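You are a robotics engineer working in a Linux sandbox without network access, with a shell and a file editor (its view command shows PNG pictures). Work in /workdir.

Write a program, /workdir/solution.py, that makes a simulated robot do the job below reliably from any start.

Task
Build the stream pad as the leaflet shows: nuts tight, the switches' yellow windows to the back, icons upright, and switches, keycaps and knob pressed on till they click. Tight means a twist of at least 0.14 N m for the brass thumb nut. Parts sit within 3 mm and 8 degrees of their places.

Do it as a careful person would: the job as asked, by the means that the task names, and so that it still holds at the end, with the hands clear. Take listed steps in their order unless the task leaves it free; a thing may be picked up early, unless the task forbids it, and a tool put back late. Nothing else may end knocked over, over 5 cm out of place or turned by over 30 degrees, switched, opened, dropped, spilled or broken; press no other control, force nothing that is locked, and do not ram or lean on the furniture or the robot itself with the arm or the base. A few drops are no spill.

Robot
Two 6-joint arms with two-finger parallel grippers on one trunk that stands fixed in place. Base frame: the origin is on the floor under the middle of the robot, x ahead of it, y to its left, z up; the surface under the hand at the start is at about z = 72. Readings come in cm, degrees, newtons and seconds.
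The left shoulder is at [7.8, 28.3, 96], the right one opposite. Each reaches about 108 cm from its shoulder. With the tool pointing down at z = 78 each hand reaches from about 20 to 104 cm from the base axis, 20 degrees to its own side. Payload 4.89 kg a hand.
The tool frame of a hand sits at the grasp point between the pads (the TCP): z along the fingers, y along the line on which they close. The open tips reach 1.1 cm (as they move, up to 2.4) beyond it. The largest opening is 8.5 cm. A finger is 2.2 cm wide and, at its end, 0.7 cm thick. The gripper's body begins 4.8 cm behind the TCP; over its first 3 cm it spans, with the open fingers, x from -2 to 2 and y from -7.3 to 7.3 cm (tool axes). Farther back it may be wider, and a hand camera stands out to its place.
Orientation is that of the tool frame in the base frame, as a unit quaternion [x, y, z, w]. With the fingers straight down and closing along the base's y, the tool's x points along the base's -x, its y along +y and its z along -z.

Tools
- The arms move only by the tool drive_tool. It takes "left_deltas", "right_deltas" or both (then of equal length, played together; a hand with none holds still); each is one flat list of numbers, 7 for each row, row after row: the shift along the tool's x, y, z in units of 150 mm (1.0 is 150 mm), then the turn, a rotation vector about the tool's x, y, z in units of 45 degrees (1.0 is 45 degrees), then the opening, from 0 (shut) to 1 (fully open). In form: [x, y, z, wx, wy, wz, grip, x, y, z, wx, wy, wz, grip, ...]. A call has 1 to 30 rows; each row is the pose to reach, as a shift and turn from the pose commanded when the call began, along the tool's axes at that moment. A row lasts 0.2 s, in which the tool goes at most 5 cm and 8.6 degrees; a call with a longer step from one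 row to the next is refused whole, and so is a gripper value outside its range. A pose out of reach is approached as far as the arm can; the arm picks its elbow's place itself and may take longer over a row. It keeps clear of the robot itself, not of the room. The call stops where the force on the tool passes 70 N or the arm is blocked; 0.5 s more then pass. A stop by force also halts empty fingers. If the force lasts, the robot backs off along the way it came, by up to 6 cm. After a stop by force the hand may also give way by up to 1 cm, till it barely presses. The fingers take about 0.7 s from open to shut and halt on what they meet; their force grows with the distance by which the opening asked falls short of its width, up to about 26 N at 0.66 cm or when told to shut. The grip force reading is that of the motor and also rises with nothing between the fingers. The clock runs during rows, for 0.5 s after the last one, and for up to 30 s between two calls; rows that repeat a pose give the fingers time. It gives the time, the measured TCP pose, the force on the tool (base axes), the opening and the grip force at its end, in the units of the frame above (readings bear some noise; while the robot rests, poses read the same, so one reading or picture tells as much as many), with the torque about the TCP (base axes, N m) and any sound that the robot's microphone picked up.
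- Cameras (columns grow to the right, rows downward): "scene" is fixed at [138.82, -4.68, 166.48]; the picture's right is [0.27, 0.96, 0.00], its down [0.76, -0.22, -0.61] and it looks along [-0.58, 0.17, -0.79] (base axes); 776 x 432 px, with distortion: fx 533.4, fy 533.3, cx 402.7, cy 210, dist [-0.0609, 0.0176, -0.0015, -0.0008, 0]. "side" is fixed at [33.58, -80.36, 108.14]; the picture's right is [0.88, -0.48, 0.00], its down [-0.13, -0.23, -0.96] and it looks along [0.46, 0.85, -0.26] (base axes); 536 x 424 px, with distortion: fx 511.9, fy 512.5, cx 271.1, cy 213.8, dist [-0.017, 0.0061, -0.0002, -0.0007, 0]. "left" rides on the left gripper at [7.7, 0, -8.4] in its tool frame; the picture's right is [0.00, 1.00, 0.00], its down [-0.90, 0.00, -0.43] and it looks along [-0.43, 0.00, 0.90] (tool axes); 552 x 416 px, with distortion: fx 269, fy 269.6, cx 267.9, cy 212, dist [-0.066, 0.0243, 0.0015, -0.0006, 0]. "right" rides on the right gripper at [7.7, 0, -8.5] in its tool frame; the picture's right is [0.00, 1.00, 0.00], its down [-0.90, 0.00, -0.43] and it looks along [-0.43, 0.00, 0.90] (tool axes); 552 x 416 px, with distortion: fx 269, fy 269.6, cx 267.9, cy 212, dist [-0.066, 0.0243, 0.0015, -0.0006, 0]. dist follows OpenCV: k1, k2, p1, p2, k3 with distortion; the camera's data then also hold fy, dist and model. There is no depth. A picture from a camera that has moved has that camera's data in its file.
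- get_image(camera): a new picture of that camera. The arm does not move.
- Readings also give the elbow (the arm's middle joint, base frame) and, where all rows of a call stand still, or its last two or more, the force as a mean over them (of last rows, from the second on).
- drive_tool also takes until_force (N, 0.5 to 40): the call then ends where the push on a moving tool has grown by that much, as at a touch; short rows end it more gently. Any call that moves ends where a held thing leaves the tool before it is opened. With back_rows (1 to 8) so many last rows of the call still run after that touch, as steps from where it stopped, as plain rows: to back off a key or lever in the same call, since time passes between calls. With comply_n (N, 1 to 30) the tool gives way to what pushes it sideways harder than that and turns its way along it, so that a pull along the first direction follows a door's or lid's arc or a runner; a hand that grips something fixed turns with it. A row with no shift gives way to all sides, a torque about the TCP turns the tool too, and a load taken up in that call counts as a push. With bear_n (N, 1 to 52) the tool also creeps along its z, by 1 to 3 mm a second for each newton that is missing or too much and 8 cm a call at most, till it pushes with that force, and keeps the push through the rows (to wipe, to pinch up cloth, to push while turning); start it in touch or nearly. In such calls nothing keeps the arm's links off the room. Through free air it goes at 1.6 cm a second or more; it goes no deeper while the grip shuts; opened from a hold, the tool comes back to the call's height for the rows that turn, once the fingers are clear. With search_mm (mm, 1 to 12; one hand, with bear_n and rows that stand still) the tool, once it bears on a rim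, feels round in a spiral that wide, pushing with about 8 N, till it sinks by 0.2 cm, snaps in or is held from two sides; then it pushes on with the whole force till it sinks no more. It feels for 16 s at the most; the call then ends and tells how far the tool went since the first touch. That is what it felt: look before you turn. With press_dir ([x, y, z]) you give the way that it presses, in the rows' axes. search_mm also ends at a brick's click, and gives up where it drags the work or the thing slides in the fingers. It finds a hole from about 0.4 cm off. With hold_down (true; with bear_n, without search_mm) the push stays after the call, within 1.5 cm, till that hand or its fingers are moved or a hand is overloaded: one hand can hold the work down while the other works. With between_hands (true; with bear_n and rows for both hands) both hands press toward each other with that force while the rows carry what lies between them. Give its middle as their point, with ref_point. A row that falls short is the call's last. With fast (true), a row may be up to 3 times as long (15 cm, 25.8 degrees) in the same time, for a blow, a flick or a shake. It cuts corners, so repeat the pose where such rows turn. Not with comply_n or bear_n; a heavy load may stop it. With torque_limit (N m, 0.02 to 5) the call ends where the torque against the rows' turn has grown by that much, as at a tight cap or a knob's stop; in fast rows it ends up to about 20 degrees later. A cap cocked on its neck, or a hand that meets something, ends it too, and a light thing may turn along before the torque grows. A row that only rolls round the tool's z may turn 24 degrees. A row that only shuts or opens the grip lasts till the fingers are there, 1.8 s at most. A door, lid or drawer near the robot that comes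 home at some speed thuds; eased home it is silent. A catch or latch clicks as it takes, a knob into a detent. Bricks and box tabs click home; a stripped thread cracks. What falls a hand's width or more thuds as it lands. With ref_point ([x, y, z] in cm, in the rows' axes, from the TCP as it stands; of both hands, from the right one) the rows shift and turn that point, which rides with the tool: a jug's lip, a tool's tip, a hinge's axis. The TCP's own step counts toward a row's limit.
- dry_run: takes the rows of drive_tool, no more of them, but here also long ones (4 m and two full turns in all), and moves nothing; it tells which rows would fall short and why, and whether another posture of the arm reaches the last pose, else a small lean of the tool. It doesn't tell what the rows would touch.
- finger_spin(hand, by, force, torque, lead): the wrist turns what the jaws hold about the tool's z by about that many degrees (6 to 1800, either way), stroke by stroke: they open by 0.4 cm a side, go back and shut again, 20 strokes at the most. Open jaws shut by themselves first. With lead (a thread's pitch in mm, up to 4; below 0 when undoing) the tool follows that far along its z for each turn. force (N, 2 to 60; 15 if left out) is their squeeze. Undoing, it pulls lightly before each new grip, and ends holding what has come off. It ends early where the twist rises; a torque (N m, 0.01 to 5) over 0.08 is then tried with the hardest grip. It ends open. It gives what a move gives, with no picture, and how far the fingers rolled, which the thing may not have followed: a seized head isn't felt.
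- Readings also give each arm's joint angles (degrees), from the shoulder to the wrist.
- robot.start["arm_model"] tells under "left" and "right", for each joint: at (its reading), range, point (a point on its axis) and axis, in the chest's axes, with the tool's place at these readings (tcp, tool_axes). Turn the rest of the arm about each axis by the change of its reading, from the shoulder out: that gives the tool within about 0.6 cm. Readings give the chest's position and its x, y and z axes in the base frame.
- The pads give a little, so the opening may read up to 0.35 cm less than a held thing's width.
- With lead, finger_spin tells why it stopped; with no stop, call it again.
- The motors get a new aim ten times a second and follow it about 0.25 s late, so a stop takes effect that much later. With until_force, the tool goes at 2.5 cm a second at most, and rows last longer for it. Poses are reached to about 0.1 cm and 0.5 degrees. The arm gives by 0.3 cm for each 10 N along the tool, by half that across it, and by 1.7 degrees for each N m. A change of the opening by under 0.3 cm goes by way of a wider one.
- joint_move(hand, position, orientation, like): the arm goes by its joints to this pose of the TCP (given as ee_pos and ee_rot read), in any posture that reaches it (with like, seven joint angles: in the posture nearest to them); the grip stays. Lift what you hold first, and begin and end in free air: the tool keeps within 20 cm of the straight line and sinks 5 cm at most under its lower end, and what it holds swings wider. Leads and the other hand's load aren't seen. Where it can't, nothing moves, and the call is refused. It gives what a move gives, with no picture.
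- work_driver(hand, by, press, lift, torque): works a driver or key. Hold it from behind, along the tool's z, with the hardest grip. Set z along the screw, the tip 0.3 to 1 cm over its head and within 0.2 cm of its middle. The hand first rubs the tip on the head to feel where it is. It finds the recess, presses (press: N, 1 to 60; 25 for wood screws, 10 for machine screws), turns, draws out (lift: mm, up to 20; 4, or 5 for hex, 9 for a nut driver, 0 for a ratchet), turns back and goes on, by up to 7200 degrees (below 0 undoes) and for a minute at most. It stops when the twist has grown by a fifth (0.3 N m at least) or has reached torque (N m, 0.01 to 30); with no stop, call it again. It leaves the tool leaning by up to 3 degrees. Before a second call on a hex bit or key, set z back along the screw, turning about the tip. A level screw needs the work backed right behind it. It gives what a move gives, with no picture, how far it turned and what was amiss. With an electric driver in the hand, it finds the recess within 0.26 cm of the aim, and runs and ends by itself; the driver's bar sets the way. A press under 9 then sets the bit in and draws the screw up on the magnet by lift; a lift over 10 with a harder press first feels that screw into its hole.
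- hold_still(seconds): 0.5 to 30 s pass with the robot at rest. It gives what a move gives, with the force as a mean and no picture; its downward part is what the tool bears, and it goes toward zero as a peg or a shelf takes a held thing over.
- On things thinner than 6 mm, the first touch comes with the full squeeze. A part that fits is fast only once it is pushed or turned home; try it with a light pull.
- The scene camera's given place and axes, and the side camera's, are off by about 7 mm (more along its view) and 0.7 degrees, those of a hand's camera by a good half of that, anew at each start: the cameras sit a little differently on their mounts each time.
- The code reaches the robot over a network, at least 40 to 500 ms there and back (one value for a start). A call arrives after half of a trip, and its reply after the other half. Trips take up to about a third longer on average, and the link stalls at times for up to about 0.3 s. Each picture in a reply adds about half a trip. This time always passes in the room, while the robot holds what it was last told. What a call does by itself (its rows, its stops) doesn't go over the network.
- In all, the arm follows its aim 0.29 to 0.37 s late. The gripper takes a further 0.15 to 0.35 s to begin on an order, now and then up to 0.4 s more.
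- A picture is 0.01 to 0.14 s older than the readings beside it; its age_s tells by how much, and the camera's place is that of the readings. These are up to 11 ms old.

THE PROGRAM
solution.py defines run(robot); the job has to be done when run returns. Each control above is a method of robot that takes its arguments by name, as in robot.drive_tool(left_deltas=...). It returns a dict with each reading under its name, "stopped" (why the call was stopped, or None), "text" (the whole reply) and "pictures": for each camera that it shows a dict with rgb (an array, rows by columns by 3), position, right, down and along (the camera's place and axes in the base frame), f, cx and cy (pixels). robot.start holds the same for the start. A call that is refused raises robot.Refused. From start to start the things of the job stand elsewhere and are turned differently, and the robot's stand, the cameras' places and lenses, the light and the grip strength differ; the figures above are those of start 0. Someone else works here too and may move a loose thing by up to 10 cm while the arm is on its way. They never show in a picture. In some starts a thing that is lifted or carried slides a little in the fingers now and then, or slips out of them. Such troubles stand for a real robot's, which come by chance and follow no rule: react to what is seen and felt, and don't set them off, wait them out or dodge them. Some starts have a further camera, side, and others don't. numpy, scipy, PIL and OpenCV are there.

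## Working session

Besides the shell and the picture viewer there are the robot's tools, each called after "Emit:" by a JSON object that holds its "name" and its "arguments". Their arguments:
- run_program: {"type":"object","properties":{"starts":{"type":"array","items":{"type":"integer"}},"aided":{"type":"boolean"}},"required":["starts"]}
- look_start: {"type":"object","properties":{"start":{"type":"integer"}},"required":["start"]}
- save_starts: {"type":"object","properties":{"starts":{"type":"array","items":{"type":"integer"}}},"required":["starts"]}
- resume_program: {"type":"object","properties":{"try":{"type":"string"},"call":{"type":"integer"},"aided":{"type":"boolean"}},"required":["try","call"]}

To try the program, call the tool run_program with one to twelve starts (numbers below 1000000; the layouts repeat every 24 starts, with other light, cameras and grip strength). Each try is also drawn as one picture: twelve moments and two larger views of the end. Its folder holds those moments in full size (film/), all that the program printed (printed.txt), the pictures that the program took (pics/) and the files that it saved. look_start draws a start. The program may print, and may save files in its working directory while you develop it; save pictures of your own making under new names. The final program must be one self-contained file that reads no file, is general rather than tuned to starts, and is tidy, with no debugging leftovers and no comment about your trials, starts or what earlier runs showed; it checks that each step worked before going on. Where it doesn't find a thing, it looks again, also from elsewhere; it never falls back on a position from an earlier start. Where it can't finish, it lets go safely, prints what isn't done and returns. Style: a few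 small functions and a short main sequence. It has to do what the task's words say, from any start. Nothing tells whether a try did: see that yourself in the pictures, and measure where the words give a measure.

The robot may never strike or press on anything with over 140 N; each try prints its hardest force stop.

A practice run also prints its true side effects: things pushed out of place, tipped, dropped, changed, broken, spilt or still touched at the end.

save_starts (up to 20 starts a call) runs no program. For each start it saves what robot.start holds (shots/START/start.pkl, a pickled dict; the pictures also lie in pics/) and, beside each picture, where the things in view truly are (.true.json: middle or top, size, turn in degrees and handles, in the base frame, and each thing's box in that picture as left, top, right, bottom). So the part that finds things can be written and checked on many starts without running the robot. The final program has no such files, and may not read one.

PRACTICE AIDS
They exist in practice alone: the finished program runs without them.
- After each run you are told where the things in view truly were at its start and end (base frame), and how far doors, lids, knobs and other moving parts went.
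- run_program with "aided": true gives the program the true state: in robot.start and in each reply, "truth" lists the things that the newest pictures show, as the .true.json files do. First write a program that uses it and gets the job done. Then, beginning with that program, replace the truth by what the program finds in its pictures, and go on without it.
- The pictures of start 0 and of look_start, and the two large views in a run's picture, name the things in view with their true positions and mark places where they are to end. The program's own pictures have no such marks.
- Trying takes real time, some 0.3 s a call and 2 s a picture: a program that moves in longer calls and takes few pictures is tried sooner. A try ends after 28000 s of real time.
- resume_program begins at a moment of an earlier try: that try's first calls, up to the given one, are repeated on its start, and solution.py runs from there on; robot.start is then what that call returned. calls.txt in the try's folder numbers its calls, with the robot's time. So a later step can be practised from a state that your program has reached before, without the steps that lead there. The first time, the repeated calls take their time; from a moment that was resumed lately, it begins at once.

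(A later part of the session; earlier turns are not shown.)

View /workdir/tmp/a.png

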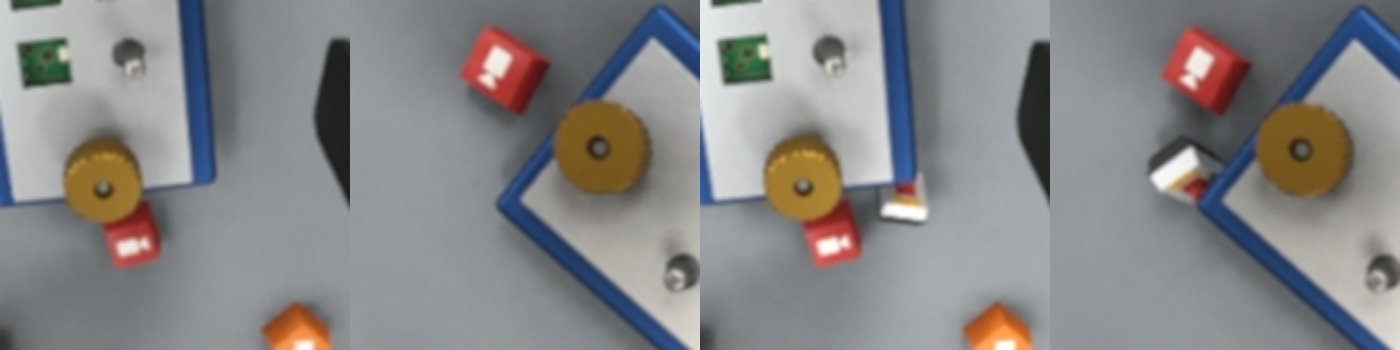

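```bash
cd /workdir && wc -l src/*.py && cat src/a_base.py src/b_view.py src/c_hand.py
```

```text
   62 src/a_base.py
   58 src/b_view.py
  130 src/c_hand.py
  107 src/d_shapes.py
  119 src/e_fit.py
  150 src/f_slabs.py
   76 src/g_detect.py
  275 src/h_bench.py
  166 src/i_grasp.py
  175 src/j_steps.py
   54 src/k_main.py
 1372 total
"""Builds the stream pad: three layers, two nuts, seven switches, seven keycaps and the knob.

Lengths are in cm and angles in degrees, in the robot's base frame. A pose is a pair (place, axes).
"""
import itertools
import re

import cv2
import numpy as np
from scipy.optimize import least_squares
from scipy.spatial.transform import Rotation

X, Y, Z = np.eye(3)
DOWN = np.diag([-1.0, 1.0, -1.0])


class Trouble(Exception):
    """A step went wrong in a way that another attempt may mend."""


class Failure(Exception):
    """The job can't go on."""


def turn(vector):
    """The rotation matrix of a rotation vector in degrees."""
    return Rotation.from_rotvec(vector, degrees=True).as_matrix()


def turn_vector(matrix):
    return Rotation.from_matrix(matrix).as_rotvec(degrees=True)


def unit(v):
    return v / np.maximum(np.linalg.norm(v, axis=-1, keepdims=True), 1e-9)


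def wrap(angle):
    return (angle + 180) % 360 - 180


def angle_between(a, b):
    return np.degrees(np.arccos(np.clip(np.sum(unit(a) * unit(b), axis=-1), -1, 1)))


def swing(a, b):
    """The rotation vector of the shortest turn from direction a to direction b."""
    return unit(np.cross(a, b)) * angle_between(a, b)[..., None]


def heading(axes):
    return np.degrees(np.arctan2(axes[1, 0], axes[0, 0]))


def tool_axes(yaw, pitch=0.0):
    """Fingers down and turned by yaw; a positive pitch points them away from the hand's camera."""
    return turn(yaw * Z) @ turn(-pitch * Y) @ DOWN


def lean_and_yaw(axes):
    lean = swing(-Z, axes[:, 2])
    return lean, heading(turn(-lean) @ axes @ DOWN)


# ---------------------------------------------------------------- the cameras

LENS_PLACE = np.array([7.69, 0, -8.46])
LENS_TILT = 25.5
LENS_AXES = turn(-LENS_TILT * Y) @ turn(90 * Z)


def board_colour(rgb):
    """The colour of the grey work board in a picture; all other colours are told relative to it."""
    pixels = rgb[::3, ::3].reshape(-1, 3) + 1.0
    red, green, blue = pixels.T
    grey = (abs(red / green - 1) < 0.12) & (abs(blue / green - 1.07) < 0.2) & (abs(green - 135) < 62)
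    return np.float32(np.median(pixels[grey], axis=0) if grey.sum() > 300 else (125, 127, 135))


class View:
    """A picture from a hand's camera. All views of a hand share its correction of the camera's mount."""

    def __init__(self, picture, mount):
        self.rgb, self.mount = picture["rgb"], mount
        axes = np.c_[picture["right"], picture["down"], picture["along"]]
        self.given = np.array(picture["position"], float), Rotation.from_matrix(axes).as_matrix()
        self.focal = np.array([picture["f"], picture.get("fy", picture["f"])])
        self.centre = np.array([picture["cx"], picture["cy"]])
        self.distortion = np.array(picture.get("dist", np.zeros(5)), float)
        self.grey = board_colour(self.rgb)

    @property
    def pose(self):
        place, axes = self.given
        return place + axes @ self.mount[:3], axes @ turn(self.mount[3:])

    @property
    def tool(self):
        axes = self.given[1] @ LENS_AXES.T
        return self.given[0] - axes @ LENS_PLACE, axes

    def project(self, points):
        place, axes = self.pose
        local = (points - place) @ axes
        x, y = np.moveaxis(local[..., :2] / np.maximum(local[..., 2:], 0.1), -1, 0)
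        k1, k2, p1, p2, k3 = self.distortion
        r = np.minimum(x * x + y * y, 3)
        gain = 1 + r * (k1 + r * (k2 + r * k3))
        bent = [x * gain + 2 * p1 * x * y + p2 * (r + 2 * x * x), y * gain + p1 * (r + 2 * y * y) + 2 * p2 * x * y]
        return np.stack(bent, -1) * self.focal + self.centre

    def colours(self, pixels):
        """The colours at a grid of pixel positions."""
        u, v = np.moveaxis(np.float32(pixels), -1, 0)
        return cv2.remap(self.rgb, u.copy(), v.copy(), cv2.INTER_CUBIC, borderMode=cv2.BORDER_REPLICATE) / self.grey


def aim_camera(target, axes, distance):
    """The tool's pose with these axes at which its camera faces the target from that far."""
    return target - axes @ (LENS_PLACE + distance * LENS_AXES[:, 2]), axes


# ---------------------------------------------------------------- the arms

FULL_OPENING = 8.5


def tip_reach(opening):
    """How far the fingertips stand beyond the TCP at this opening."""
    return np.interp(opening, [0, 1.7, 3.0, 4.2, 5.5, 7.0, 8.5], [2.41, 2.44, 2.35, 2.2, 1.97, 1.6, 1.08])


class Hand:
    """One arm: its kinematics, its moves and its camera."""

    def __init__(self, robot, name):
        self.robot, self.name, self.reply = robot, name, robot.start
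        model = robot.start["arm_model"][name]
        point, axis = np.array(model["point"]), np.array(model["axis"])
        self.base = point[0] + robot.start["chest position"]
        self.span = sum(np.linalg.norm(np.cross(point[b] - point[a], axis[1])) for a, b in ((1, 3), (3, 4)))
        self.offset = (point[5] - point[0]) @ axis[1]
        self.wrist = abs((point[6] - point[5]) @ axis[5])
        self.length = abs((model["tcp"] - point[5]) @ axis[6])
        self.mount, self.bias, self.biases = np.zeros(6), np.zeros(3), []
        self.aim, self.opening, self.load, self.sounds = self.pose, FULL_OPENING, [], []

    def look(self):
        """Take a picture. The camera's place also shows by how much the tool's reading is off."""
        view = View(self.robot.get_image(camera=self.name)["pictures"][self.name], self.mount)
        self.biases.append(view.tool[0] - self.read("ee_pos"))
        bias = np.median(self.biases[-9:], axis=0)
        self.aim, self.bias = (self.aim[0] + bias - self.bias, self.aim[1]), bias
        return view

    def read(self, key):
        return np.array(self.reply[f"{self.name}_{key}"])

    @property
    def pose(self):
        return self.read("ee_pos") + self.bias, Rotation.from_quat(self.read("ee_rot")).as_matrix()

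    @property
    def width(self):
        return float(self.read("grip_width"))

    def posture(self, place, axes):
        """The stretch that the arm has left at a pose, its heading and the wrist's roll."""
        wrist = place - self.length * axes[:, 2] - self.base
        pan = np.arctan2(wrist[1], wrist[0]) - np.arcsin(np.clip(self.offset / np.hypot(*wrist[:2]), -1, 1))
        side = np.array([-np.sin(pan), np.cos(pan), 0])
        link = unit(np.cross(axes[:, 2], side))
        slack = self.span - np.linalg.norm(wrist - self.wrist * link - self.offset * side)
        return slack, np.degrees(pan), np.degrees(np.arctan2(-link @ axes[:, 1], -link @ axes[:, 0]))

    def reaches(self, place, axes, margin=0.6):
        slack, pan, roll = self.posture(place, axes)
        sideways = abs(axes[:, 2] @ turn(pan * Z)[:, 1])
        return slack > margin and abs(roll) < 170 and sideways < 0.88

    def call(self, control, **arguments):
        """Use one of the robot's controls, and note what was heard meanwhile. Returns the reply's text."""
        try:
            self.reply = getattr(self.robot, control)(**arguments)
        except self.robot.Refused as refusal:
            raise Trouble(f"the {self.name} hand refused a move: {refusal}") from None
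        text = self.reply["text"]
        self.sounds += re.findall(r"snap|pop|crack", " ".join(re.findall(r"heard:.*", text)))
        if self.load and ("left the tool" in text or self.width < 0.5):
            self.aim, self.load = self.pose, []
            raise Trouble("it slipped out of the fingers")
        return text

    def drive(self, poses, **options):
        """Play poses as rows. Returns why the call ended early, if it did."""
        place, axes = self.aim
        rows = [np.r_[axes.T @ (p - place) / 15, turn_vector(axes.T @ a) / 45, self.opening / FULL_OPENING]
                for p, a in poses]
        text = self.call("drive_tool", **{self.name + "_deltas": np.ravel(rows).tolist()}, **options)
        fell_short = "out of reach" in text and np.linalg.norm(self.pose[0] - poses[-1][0]) > 0.5
        short = self.reply["stopped"] or ("out of reach" if fell_short else None)
        self.aim = self.pose if short or "bear_n" in options else poses[-1]
        return short

    def line(self, first, last, step=4.8, sweep=8.4):
        """Poses along a straight line; the wrist rolls the way round that its joint allows."""
        (start, start_axes), (place, axes) = first, last
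        (lean0, yaw0), (lean1, yaw1) = lean_and_yaw(start_axes), lean_and_yaw(axes)
        (_, pan0, roll0), (_, pan1, roll1) = self.posture(*first), self.posture(*last)
        expected = roll1 - roll0 + pan1 - pan0
        spin = expected + wrap(yaw1 - yaw0 - expected)
        lean = np.linalg.norm(lean1 - lean0)
        count = int(max(np.linalg.norm(place - start) / step, (abs(spin) + lean) / sweep)) + 1
        return [(start + (place - start) * u, turn(lean0 + (lean1 - lean0) * u) @ tool_axes(yaw0 + spin * u))
                for u in np.arange(1, count + 1) / count]

    def move(self, place=None, axes=None, brisk=False):
        place = self.aim[0] if place is None else np.array(place, float)
        axes = self.aim[1] if axes is None else axes
        poses = self.line(self.aim, (place, axes), *((7, 18) if brisk else ()))
        for first in range(0, len(poses), 30):
            short = self.drive(poses[first:first + 30], **({"fast": True} if brisk else {}))
            if short:
                raise Trouble(f"{self.name} hand: {short}")

    def grip(self, opening):
        self.opening = float(np.clip(opening, 0, FULL_OPENING))
        self.drive([self.aim])

    def settle(self, place, axes, within=0.04):
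        """Move to a pose and take out what the arm misses it by."""
        self.move(place, axes)
        for _ in range(3):
            miss = place - self.pose[0]
            if np.abs(miss).max() < within:
                break
            self.move(self.aim[0] + miss * 0.8)

    def feel(self, shift, force, step=0.2):
        """Move until something pushes back. Returns whether it did."""
        return bool(self.drive(self.line(self.aim, (self.aim[0] + shift, self.aim[1]), step), until_force=force))

    def search(self, force=10):
        """Feel round for the hole under what the hand holds, and push it in."""
        self.drive([self.aim] * 3, bear_n=force, search_mm=3)

    def let_go(self, gap, rise):
        self.load = []
        self.grip(self.width + gap)
        self.move(self.aim[0] + rise * Z)
```

```bash
cd /workdir && cat src/d_shapes.py src/e_fit.py
```

```text
# ---------------------------------------------------------------- what the small parts look like

# Each material runs from its colour in shade to its colour in full light, relative to the board's.
MATERIALS = {
    "black": [(0.08, 0.08, 0.08), (0.5, 0.5, 0.47)],
    "ink": [(0.1, 0.1, 0.1), (0.5, 0.47, 0.42), (0.8, 0.65, 0.62)],
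    "white": [(1.4, 1.33, 1.27), (2.35, 2.28, 2.15)],
    "housing": [(0.75, 0.74, 0.7), (1.9, 1.87, 1.75)],
    "steel": [(0.55, 0.55, 0.47), (1.0, 0.95, 0.9), (2.3, 2.25, 2.1)],
    "window": [(1.45, 1.05, 0.3), (2.0, 1.55, 0.55), (2.1, 1.75, 1.1), (1.5, 1.2, 0.65)],
    "stem": [(0.8, 0.22, 0.19), (1.2, 0.42, 0.37), (1.35, 0.68, 0.62), (1.6, 0.95, 0.88)],
    "brass": [(0.35, 0.32, 0.08), (0.6, 0.48, 0.22), (0.7, 0.48, 0.13), (1.1, 0.78, 0.27), (1.9, 1.45, 0.55), (2.2, 2.1, 1.8)],
    "red": [(0.7, 0.2, 0.19), (1.07, 0.32, 0.28), (1.55, 0.55, 0.49), (1.75, 0.75, 0.67)],
    "orange": [(0.9, 0.44, 0.16), (1.25, 0.63, 0.23), (2.1, 1.15, 0.55)],
    "yellow": [(0.9, 0.71, 0.2), (2.15, 1.77, 0.65)],
    "green": [(0.22, 0.5, 0.28), (0.85, 1.65, 0.97)],
    "blue": [(0.23, 0.4, 0.65), (0.38, 0.64, 1.03), (0.72, 1.08, 1.68)],
    "purple": [(0.46, 0.32, 0.6), (1.33, 0.97, 1.66)],
    "pink": [(0.9, 0.51, 0.55), (2.1, 1.33, 1.38)],
}

# The icons' outlines in mm, to the right and upward on an upright keycap.
ICONS = {
    "yellow": [(-4.7, 1), (-3.4, 3.4), (0, 4.3), (3.4, 3.4), (4.7, 1), (3.4, -1.4), (-0.8, -2.4), (-3.8, -4.6), (-3.2, -1.5)],
    "orange": [(0, 5), (4.4, -0.2), (1.7, -0.2), (1.7, -4.7), (-1.7, -4.7), (-1.7, -0.2), (-4.4, -0.2)],
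    "red": [(-4.9, 2.8), (1.6, 2.8), (1.8, 0.4), (5, 2.9), (5, -2.9), (1.8, -0.4), (1.6, -2.8), (-4.9, -2.8)],
    "pink": [(0, 3), (2.2, 4.3), (4.4, 3), (4.6, 0.8), (0, -4.7), (-4.6, 0.8), (-4.4, 3), (-2.2, 4.3)],
    "purple": [(-0.4, 5), (4, 2.6), (4, 1.4), (1.1, 1.6), (1.1, -3.4), (-1.3, -5), (-3.7, -3.4), (-3, -1), (-0.4, -0.5)],
    "blue": [(-4.8, 1.7), (-2, 1.7), (1.7, 4.6), (1.7, 1), (4.3, 2), (4.3, -2), (1.7, -1), (1.7, -4.6), (-2, -1.7), (-4.8, -1.7)],
    "green": [(-3, 4.4), (4.6, 0), (-3, -4.4)],
}


def sphere_points(count):
    k = np.arange(count) + 0.5
    z, angle = 1 - 2 * k / count, k * np.pi * (3 - 5 ** 0.5)
    return np.c_[np.sqrt(1 - z * z) * np.cos(angle), np.sqrt(1 - z * z) * np.sin(angle), z]


DIRECTIONS = np.float32(sphere_points(160))


class Shape:
    """A square or round part as a cloud of surface points about its middle; x is its back and z its top.

    The profile lists (half width, height, material up to here) from the middle of the foot to that of the top.
    A mark is (material, height, outline); a rim is (half width, height, facing up or down) and shows as an edge.
    """

    def __init__(self, square, profile, rims, marks=(), spacing=0.09):
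        self.square, self.height, self.rims = square, profile[-1][1], rims
        self.radii, self.levels = np.array([row[:2] for row in profile]).T - [[0], [self.height / 2]]
        steps = list(zip(profile, profile[1:])) + [((r + up * 0.04, z), (r - up * 0.04, z, "edge")) for r, z, up in rims]
        rings = [ring for step in steps for ring in self.rings(*step, spacing)]
        points, normals, names = (np.concatenate(column) for column in zip(*rings))
        for name, level, outline in marks:
            inside = [cv2.pointPolygonTest(np.float32(outline) / 10, (-y, x), False) > 0 for x, y, _ in points]
            names[inside & (abs(points[:, 2] + self.height / 2 - level) < 0.01) & (names != "edge")] = name
        order = np.random.default_rng(0).permutation(len(points))
        self.points, self.normals = np.float32(points[order]), np.float32(normals[order])
        self.materials, self.material = np.unique(names[order], return_inverse=True)
        ahead = self.points + 0.3 * spacing * unit(self.normals)
        self.seen = ~np.any([self.contains(ahead + d * DIRECTIONS[:, None]) for d in (0.1, 0.25, 0.45, 0.7)], axis=0)

    def rings(self, start, end, spacing):
        """Rings of points on one step of the profile, with normals as long as the area they stand for."""
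        (r0, z0, *_), (r1, z1, material) = start, end
        rows = max(round(np.hypot(r1 - r0, z1 - z0) / spacing), 1)
        for share in (np.arange(rows) + 0.5) / rows:
            r, z = r0 + (r1 - r0) * share, z0 + (z1 - z0) * share - self.height / 2
            count = 4 * max(round(2 * r / spacing), 1)
            angle = (np.arange(count) + 0.5) / count * 2 * np.pi
            facing = np.pi / 2 * (angle // (np.pi / 2) + 1) if self.square else angle
            across = r * (angle % (np.pi / 2) / (np.pi / 4) - 1) * self.square
            out, along = np.c_[np.cos(facing), np.sin(facing)], np.c_[-np.sin(facing), np.cos(facing)]
            share_of_ring = r * (8 if self.square else 2 * np.pi) / count / rows
            yield (np.c_[r * out + across[:, None] * along, np.full(count, z)],
                   np.c_[(z1 - z0) * out, np.full(count, r0 - r1)] * share_of_ring, np.full(count, material, "U8"))

    def half_width(self, level):
        return np.interp(level, self.levels + 1e-6 * np.arange(len(self.levels)), self.radii, left=0, right=0)

    def contains(self, points):
        return np.linalg.norm(points[..., :2], np.inf if self.square else 2, -1) < self.half_width(points[..., 2])


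def keycap(colour):
    ink = "ink" if colour in ("yellow", "pink") else "white"
    return Shape(True, [(0, 0, ""), (0.9, 0, colour), (0.76, 0.95, colour), (0, 0.95, colour)],
                 [(0.76, 0.95, 1), (0.9, 0, -1)], [(ink, 0.95, ICONS[colour])])


SHAPES = {
    "switch": Shape(True, [(0, 0, ""), (0.58, 0, "black"), (0.69, 0.2, "black"), (0.69, 0.5, "black"),
                           (0.78, 0.5, "black"), (0.78, 0.6, "black"), (0.74, 0.6, "black"), (0.68, 1.17, "housing"),
                           (0.17, 1.17, "white"), (0.17, 1.6, "stem"), (0, 1.6, "stem")], [(0.68, 1.17, 1)],
                    [("stem", 1.17, [(-3.6, -2.8), (3.6, -2.8), (3.6, 2.8), (-3.6, 2.8)]),
                     ("window", 1.17, [(-4.8, 3.8), (4.8, 3.8), (4.8, 6.8), (-4.8, 6.8)])]),
    "nut": Shape(False, [(0, 0, ""), (0.65, 0, "brass"), (0.65, 0.5, "brass"), (1.1, 0.5, "brass"),
                         (1.1, 1.4, "brass"), (0, 1.4, "brass")],
                 [(1.07, 1.4, 1), (0.27, 1.4, 1), (0.65, 0, -1), (1.07, 0.5, -1)]),
    "knob": Shape(False, [(0, 0, ""), (0.95, 0, "black"), (0.92, 1.6, "black"), (0.75, 1.7, "black"),
                          (0, 1.7, "steel")], [(0.75, 1.7, 1)]),
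    **{colour: keycap(colour) for colour in ICONS},
}


# ---------------------------------------------------------------- measuring a part's pose

def tones(colours):
    """Colours as brightness and two tints, scaled so that a distance of one is a visible difference."""
    red, green, blue = np.moveaxis(colours, -1, 0)
    light = (red + green + blue) / 3 + 0.35
    return np.float32(np.stack([np.log(light) / 0.11, (red - green) / light / 0.085, (blue - green) / light / 0.085], -1))


def likeness(picture, samples):
    """For each pixel, how like the nearest of the sample colours it is, from 0 to 1."""
    picture, samples = tones(picture), tones(np.array(samples))
    squares = (picture ** 2).sum(-1) + np.min((samples ** 2).sum(-1) - 2 * picture @ samples.T, axis=-1)
    return 1 / (1 + squares / 3) ** 3


def shades(material, view, lights=(1,)):
    stops = np.array(MATERIALS[material])
    ramps = [np.linspace(a, b, 7) * light for a, b in zip(stops, stops[1:]) for light in lights]
    return np.minimum(np.concatenate(ramps), 255 / view.grey)


class Sight:
    """The patch of a view round a point, and how much each of its pixels speaks for each material."""
    HALF, PIXEL = 2.9, 0.04

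    def __init__(self, view, middle, shaded=False):
        self.view, self.eye, self.lights = view, view.pose[0], (1, 0.7, 0.45) if shaded else (1,)
        self.range, ahead = np.linalg.norm(middle - self.eye), unit(middle - self.eye)
        down = unit(np.cross(ahead, view.pose[1][:, 0]))
        self.axes = np.c_[np.cross(down, ahead), down, ahead]
        ticks = np.arange(-self.HALF, self.HALF + 0.01, self.PIXEL)
        grid = np.stack(np.meshgrid(ticks, ticks), -1)
        self.colours = view.colours(view.project(middle + grid @ self.axes.T[:2]))
        self.radius = np.linalg.norm(grid, axis=-1)
        ring = self.colours[::3, ::3][abs(self.radius[::3, ::3] - 2.35) < 0.55]
        cv2.setRNGSeed(0)
        _, labels, palette = cv2.kmeans(ring, 8, None, (cv2.TERM_CRITERIA_MAX_ITER, 8, 0), 1, cv2.KMEANS_PP_CENTERS)
        shares = np.minimum(np.bincount(labels.ravel(), minlength=8) / len(ring) * 10, 1)
        self.ground = np.max([share * likeness(self.colours, np.outer((0.7, 0.85, 1), colour))
                              for share, colour in zip(shares, palette)], axis=0)
        slope = np.linalg.norm(np.gradient(cv2.GaussianBlur(tones(self.colours), (0, 0), 1), axis=(0, 1)), axis=(0, 3))
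        usual = cv2.GaussianBlur(slope, (0, 0), 4)
        self.edges = 4 * (slope - usual) / (usual + 0.3)
        self.maps = {}

    def evidence(self, shape):
        if shape not in self.maps:
            likes = {name: likeness(self.colours, shades(name, self.view, self.lights))
                     for name in shape.materials if name != "edge"}
            likeliest = np.max([self.ground, *likes.values()], axis=0) + 0.03
            votes = [(likes[name] - self.ground) / likeliest if name in likes else self.edges for name in shape.materials]
            self.maps[shape] = np.float32([cv2.GaussianBlur(vote, (0, 0), 0.9) for vote in votes])
        return self.maps[shape]

    def score(self, shape, places, turns, count=None):
        """The area in square cm over which the picture agrees with each pose, less that where it doesn't."""
        points, normals, maps = shape.points[:count], shape.normals[:count], self.evidence(shape)
        toward = np.float32(unit(((self.eye - places)[:, None] @ turns)[:, 0]))
        areas = np.maximum(toward @ normals.T, 0) * shape.seen[np.argmax(toward @ DIRECTIONS.T, 1), :count]
        local = np.float32(self.axes.T @ turns) @ points.T + np.float32((places - self.eye) @ self.axes)[..., None]
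        scale = np.float32(self.range) / local[:, 2]
        u, v = (np.clip((local[:, k] * scale + self.HALF) / self.PIXEL + 0.5, 0, len(maps[0]) - 1).astype(np.int32)
                for k in (0, 1))
        votes = maps[shape.material[:count], v, u]
        return (votes * areas * scale ** 2).sum(1) * len(shape.points) / len(points)


def total_score(sights, shape, places, turns, count=None):
    return np.mean([sight.score(shape, places, turns, count) for sight in sights], axis=0)


def climb(sights, shape, places, turns, steps, shifts=(X, Y, Z), spins=(X, Y, Z), count=None, brood=24):
    """Improve each pose by ever smaller random steps along the given shifts and about the given axes."""
    rng = np.random.default_rng(0)
    for step in steps:
        shift = rng.normal(size=(len(places), brood, len(shifts))) @ shifts * step
        spin = rng.normal(size=(len(places), brood, len(spins))) @ spins * step * 70
        shift[:, 0] = spin[:, 0] = 0
        tried = (places[:, None] + shift).reshape(-1, 3), turn(spin.reshape(-1, 3)) @ turns.repeat(brood, 0)
        scores = total_score(sights, shape, *tried, count).reshape(-1, brood)
        weights = np.exp(-np.argsort(np.argsort(-scores), 1) / (0.12 * brood))[..., None]
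        weights /= weights.sum(1, keepdims=True)
        places, turns = places + (weights * shift).sum(1), turn((weights * spin).sum(1)) @ turns
    scores = total_score(sights, shape, places, turns, count)
    order = np.argsort(-scores)
    return scores[order], places[order], turns[order]


def best_quarter(sights, shape, places, turns):
    """The poses, each turned about its own z by the number of right angles that fits best."""
    turns = turns[:, None] @ turn(np.outer((0, 90, 180, 270), Z))
    scores = total_score(sights, shape, places.repeat(4, 0), turns.reshape(-1, 3, 3)).reshape(-1, 4)
    return places, turns[np.arange(len(places)), scores.argmax(1)]


def fit_upright(sights, shape, middle):
    """The score and the pose that best explain the sights if the part stands upright at that height."""
    turns = turn(np.outer(np.arange(0, 90, 15), Z))
    places = np.tile(middle, (len(turns), 1))
    _, places, turns = climb(sights, shape, places, turns, np.geomspace(0.3, 0.08, 6), (X, Y), (Z,), 400)
    poses = best_quarter(sights, shape, places[:3], turns[:3])
    return [column[0] for column in climb(sights, shape, *poses, np.geomspace(0.08, 0.015, 8), (X, Y), (Z,))]


def fit_pose(sights, shape, middle, shifts=(X, Y, Z)):
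    """The score and the pose that best explain the sights, however the part lies."""
    tops = turn(swing(Z, np.r_[[Z], sphere_points(60)]))
    turns = tops[:, None] @ turn(np.outer(np.arange(0, 360, 22.5) if shape.square else [0], Z))
    places = np.tile(middle, (len(tops), 1))
    scores = total_score(sights, shape, places.repeat(turns.shape[1], 0), turns.reshape(-1, 3, 3), 300)
    turns = turns[np.arange(len(tops)), scores.reshape(len(tops), -1).argmax(1)]
    _, places, turns = climb(sights, shape, places, turns, np.geomspace(0.25, 0.1, 6), shifts, count=300)
    poses = best_quarter(sights, shape, places[:16], turns[:16])
    _, places, turns = climb(sights, shape, *poses, np.geomspace(0.1, 0.05, 5), shifts)
    poses = best_quarter(sights, shape, places[:3], turns[:3])
    return [column[0] for column in climb(sights, shape, *poses, np.geomspace(0.05, 0.015, 8), shifts)]
```

```bash
cd /workdir && cat src/f_slabs.py src/g_detect.py
```

```text
# ---------------------------------------------------------------- measuring the flat things

class Slab:
    """A flat, oblong thing, posed by the middle of its top. A hole or rim is (x, y, height, half width, is round)."""

    def __init__(self, size, rise, colour, holes=(), ground=(1, 1, 1)):
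        self.half, self.thickness, self.rise = np.array(size[:2]) / 2, size[2], rise
        self.colour, self.ground, self.holes = colour, ground, list(holes)
        self.points, self.directions = self.edges()

    def template(self, step):
        x, y = np.meshgrid(*(ticks(half + 1, step) for half in self.half), indexing="ij")
        image = np.where(((abs(x) < self.half[0]) & (abs(y) < self.half[1]))[..., None], self.colour, self.ground)
        for hx, hy, _, half, _ in self.holes:
            image[np.maximum(abs(x - hx), abs(y - hy)) < half] = 0.3
        return cv2.GaussianBlur(np.float32(image), (0, 0), 0.7)

    def edges(self):
        """Points on the outline and on the rims, and the edge's direction at each."""
        rows = []
        for *middle, half, is_round in [(0, 0, 0, self.half, False)] + self.holes:
            half = np.r_[half * np.ones(2), 0]
            for out, along in turn(np.outer(np.arange(0, 360, 30 if is_round else 90), Z)).transpose(0, 2, 1)[:, :2]:
                spots = [0] if is_round else ticks(abs(along) @ half - 0.25, 0.25)
                rows += [np.r_[middle + out * half + along * spot, along] for spot in spots]
        return np.hsplit(np.array(rows), 2)


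def ticks(half, step):
    return np.arange(-(half // step), half // step + 1) * step


KEYS = [(x, y) for x in (1.2, -1.2) for y in (-3.6, -1.2, 1.2, 3.6)]
STUDS = [(0, 7), (0, -7)]
STUD_HOLES = [(*stud, 0, 0.29, True) for stud in STUDS]
KEY_HOLES = [(*key, 0, 0.71, False) for key in KEYS]
TABLE_COLOUR = (0.62, 0.78, 0.6)
BOARD = Slab((32, 76, 0.9), 0, (1, 1, 1), ground=TABLE_COLOUR)
CASE = Slab((6.95, 17.3, 1.6), 1.6, (0.35, 0.65, 1.2))
HOLDER = Slab((7.2, 14.4, 1.18), 1.18, (1.7, 1.65, 1.5), [(1.5 * x, 1.5 * y, 0, 0.72, False) for x, y in KEYS])
TRAY = Slab((18, 15, 3.5), 2.6, (1.7, 1.4, 0.4), ground=TABLE_COLOUR)
CIRCUIT = Slab((5.4, 16, 0.16), 1.14, (0.65, 1.05, 0.72), STUD_HOLES)
FOAM = Slab((5.4, 16, 0.33), 1.33, (0.48, 0.48, 0.46), STUD_HOLES + [(*key, 0, 0.88, False) for key in KEYS])
PLATE = Slab((5.4, 16, 0.15), 1.15, (1.4, 1.38, 1.3), STUD_HOLES + [(*KEYS[0], 0, 0.4, True)] + KEY_HOLES[1:])
LAYERS = (CIRCUIT, FOAM, PLATE)
CLEAR_ROWS = 245


def plan_view(views, middle, half, step):
    """The level plane round a point, pieced together from the views; rows run along x and columns along y."""
    x, y = np.meshgrid(ticks(half[0], step), ticks(half[1], step), indexing="ij")
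    points = middle + np.stack([x, y, 0 * x], -1)
    pixels = [view.project(points) for view in views]
    nearest = np.argmin([abs(p[..., 1] - CLEAR_ROWS / 2 - 10) for p in pixels], axis=0)
    return sum(view.colours(p) * (nearest == k)[..., None] for k, (view, p) in enumerate(zip(views, pixels)))


def spot(views, slab, middle, half, step=0.2, yaws=range(-24, 25, 3)):
    """Search round a point for a slab. Returns how well its picture matches, and its pose."""
    image, template = tones(plan_view(views, middle, half, step)), tones(slab.template(step))
    centre, best = (np.array(image.shape[:2]) - 1) / 2, (-1, None)
    for yaw in yaws:
        spin = cv2.getRotationMatrix2D(centre[::-1], -yaw, 1)
        turned = cv2.warpAffine(image, spin, image.shape[1::-1], borderMode=cv2.BORDER_REPLICATE)
        _, match, _, corner = cv2.minMaxLoc(cv2.matchTemplate(turned, template, cv2.TM_CCOEFF_NORMED))
        if match > best[0]:
            offset = (corner[::-1] + (np.array(template.shape[:2]) - 1) / 2 - centre) * step
            best = match, (middle + turn(yaw * Z) @ np.r_[offset, 0], turn(yaw * Z))
    return best


def find_edges(view, slab, pose, reach):
    """The slab's edge points that show near where the pose puts them, their pixels and the edges' normals."""
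    points, directions = slab.points, slab.directions
    pixels = view.project(pose[0] + points @ pose[1].T)
    along = unit(view.project(pose[0] + (points + 0.01 * directions) @ pose[1].T) - pixels)
    across, offsets = along[:, ::-1] * (1, -1), ticks(reach + 1, 0.25)
    strips = sum(view.colours((pixels + k * along)[:, None] + offsets[:, None] * across[:, None]) for k in (-1, 0, 1))
    if slab is CASE:
        strips = 3 * strips / strips.mean(2, keepdims=True)
    change = np.linalg.norm(strips[:, 6:] - strips[:, :-6], axis=2) / 3
    peak = np.clip(change.argmax(1), 1, change.shape[1] - 2)
    before, top, after = (change[np.arange(len(peak)), peak + k] for k in (-1, 0, 1))
    found = pixels + across * (offsets[peak + 3] + (before - after) / (before - 2 * top + after - 1e-6) / 8)[:, None]
    good = (top > 0.13) & (top >= before) & (top >= after) & (abs(pixels - view.centre) < view.centre - 12).all(1)
    return view, points[good], found[good], across[good]


def edge_misses(edges, pose):
    return np.concatenate([np.sum((view.project(pose[0] + points @ pose[1].T) - found) * across, 1)
                           for view, points, found, across in edges])


def moved(pose, values, shifts, spins):
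    return pose[0] + values[:len(shifts)] @ shifts, turn(values[len(shifts):] @ spins) @ pose[1]


def refine(views, slab, pose, shifts=(X, Y), spins=(Z,), reaches=(5, 3, 1.5)):
    """Fit a slab's pose to its edges. Returns the share of its edges that were found in place, and the pose."""
    for reach in reaches:
        edges = [find_edges(view, slab, pose, reach) for view in views]
        fit = least_squares(lambda v: np.r_[edge_misses(edges, moved(pose, v, shifts, spins)), 0.1 * v],
                            np.zeros(len(shifts) + len(spins)), loss="cauchy", f_scale=reach / 4)
        pose = moved(pose, fit.x, shifts, spins)
    return np.sum(abs(edge_misses(edges, pose)) < 0.7) / len(slab.points) / len(views), pose


def has_colour(views, slab, pose):
    """Whether much of the slab's border at that pose looks more like it than like any other piece of the pad."""
    border = np.array([(side * (slab.half[0] - 0.35), y, 0) for side in (-1, 1) for y in range(-7, 8)])
    seen = tones(np.concatenate([view.colours(view.project(pose[0] + border @ pose[1].T)[None]) for view in views]))
    pieces = (CASE, *LAYERS)
    nearest = np.argmin([np.linalg.norm(seen - tones(np.array(piece.colour)), axis=-1) for piece in pieces], axis=0)
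    return np.mean(nearest == pieces.index(slab)) > 0.3


def fit_slab(views, slab, pose, reaches=(5, 3, 1.5)):
    """Like refine, for a slab that may lie aslant; one of the wrong colour counts for nothing."""
    free = ((X, Y), (Z,)) if slab is CASE else ((X, Y, Z), (X, Y, Z))
    share, pose = refine(views, slab, pose, *free, reaches)
    return share * has_colour(views, slab, pose), pose


def search_slab(views, slab, topmost, middle, level):
    """The best fit of a slab, known by what lies topmost on it, that has been moved or dropped round a point."""
    fits = []
    for height in [middle[2]] if slab is CASE else level + np.array([0.2, 1.3, 2.5, 3.6]):
        _, (place, axes) = spot(views, topmost, np.r_[middle[:2], height], (22, 22), 0.25, range(-60, 61, 5))
        for slope in [0] if slab is CASE else (0, -12, 12):
            fits.append(fit_slab(views, slab, (place, axes @ turn(slope * X)), (10, 6, 3, 1.5)))
    return max(fits, key=lambda fit: fit[0])


def fit_mount(views, slab, pose):
    """Correct the camera's mount so that all views agree on the slab. Returns the median miss and the slab's pose."""
    mount = views[0].mount
    poses = [refine([view], slab, spot([view], slab, pose[0], slab.half + 3.5, 0.12)[1])[1] for view in views]
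    for _ in range(3):
        edges = [find_edges(view, slab, seen, 1.5) for view, seen in zip(views, poses)]

        def all_misses(values):
            mount[:] = values[:6]
            return np.r_[edge_misses(edges, moved(pose, values[6:], np.eye(3), [Z])), 2 * mount]

        fit = least_squares(all_misses, np.r_[mount, np.zeros(4)], loss="soft_l1", f_scale=0.3)
        mount[:], pose = fit.x[:6], moved(pose, fit.x[6:], np.eye(3), [Z])
        poses = [pose] * len(views)
    return np.median(abs(fit.fun)), pose


# ---------------------------------------------------------------- finding the loose parts

def disc(image, radius):
    """The image's mean over a disc of so many pixels round each pixel."""
    kernel = np.float32(np.hypot(*np.meshgrid(ticks(radius, 1), ticks(radius, 1))) <= radius)
    return cv2.filter2D(np.float32(image), -1, kernel / kernel.sum())


def blobs(view, level, step=0.16):
    """Yields the places of the part-sized spots that stand out in a view from above."""
    middle = np.r_[view.pose[0][:2], level]
    image = np.float32(plan_view([view], middle, (view.pose[0][2] - level) * np.array([1.0, 0.8]), step))
    ground = cv2.medianBlur(np.uint8(np.clip(image * 100, 0, 255)), 37) / np.float32(100)
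    apart = np.min([np.linalg.norm(tones(image) - tones(ground * shade), axis=-1) for shade in (0.72, 0.86, 1.0)], 0)
    apart = np.clip(apart - 1.2, 0, 1)
    strength = cv2.GaussianBlur(1.25 * disc(apart, 1.0 / step) - disc(apart, 2.0 / step), (0, 0), 2)
    for pixel in np.argwhere((strength == cv2.dilate(strength, np.ones((13, 13)))) & (strength > 0.2)):
        place = middle + np.r_[(pixel - (np.array(strength.shape) - 1) / 2) * step, 0]
        if (abs(view.project(place) - (view.centre[0], CLEAR_ROWS / 2 + 8)) < (250, CLEAR_ROWS / 2 - 8)).all():
            yield place


def likely_kinds(sight):
    """The kinds of part whose main colours fill the middle of a sight."""
    middle = sight.radius[::3, ::3] < 1.1
    colours, ground = sight.colours[::3, ::3][middle], sight.ground[::3, ::3][middle]
    share = {name: np.mean(likeness(colours, shades(name, sight.view)) > np.maximum(ground, 0.3)) for name in MATERIALS}
    share.update(nut=share["brass"], knob=share["black"], switch=share["black"] + share["white"] + 3 * share["stem"])
    return [kind for kind in SHAPES if share[kind] > 0.17]


def stands_out(views, ground):
    """Whether there is more than flat print at a point of the ground: a thing looks different from another side."""
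    plans = [cv2.GaussianBlur(tones(plan_view([view], ground, (1.3, 1.3), 0.07)), (0, 0), 2) for view in views]
    change = plans[0] - plans[-1]
    return len(views) < 2 or np.linalg.norm(change - np.median(change, axis=(0, 1)), axis=-1).mean() > 0.9


LEAST_SCORE = {"switch": 0.6, "knob": 1.2, "nut": 2.0, **dict.fromkeys(ICONS, 1.6)}


class Part:
    """A small part at the pose that was measured or is wanted for it."""

    def __init__(self, kind, place, axes, score=0.0):
        self.kind, self.shape, self.place, self.axes, self.score = kind, SHAPES[kind], place, axes, score

    @property
    def tilt(self):
        return angle_between(self.axes[:, 2], Z)

    @property
    def box(self):
        yaw = heading(self.axes)
        points = self.shape.points @ self.axes.T @ turn(yaw * Z)
        half_x, half_y, top = points.max(0)
        sizes = (half_x, half_y, 0) if self.shape.square else (0, 0, np.hypot(*points.T[:2]).max())
        return (*self.place[:2], yaw, *sizes, self.place[2] + top)

    def distance(self, place):
        return np.linalg.norm((self.place - place)[:2])

    def shows_in(self, view):
        score = Sight(view, self.place, shaded=True).score(self.shape, self.place[None], self.axes[None])[0]
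        return score > LEAST_SCORE[self.kind] / 2 - 0.55


def recognise(views, middle, shifts=(X, Y, Z), wanted=SHAPES):
    """The part that the views show near a point, if there is one."""
    sights = [Sight(view, middle) for view in views]
    kinds = sorted({kind for sight in sights for kind in likely_kinds(sight) if kind in wanted})
    fits = [(kind, *fit_pose(sights, SHAPES[kind], middle, shifts)) for kind in kinds]
    parts = [Part(kind, place, axes, score) for kind, score, place, axes in fits if score > LEAST_SCORE[kind]]
    return max(parts, key=lambda part: part.score, default=None)
```

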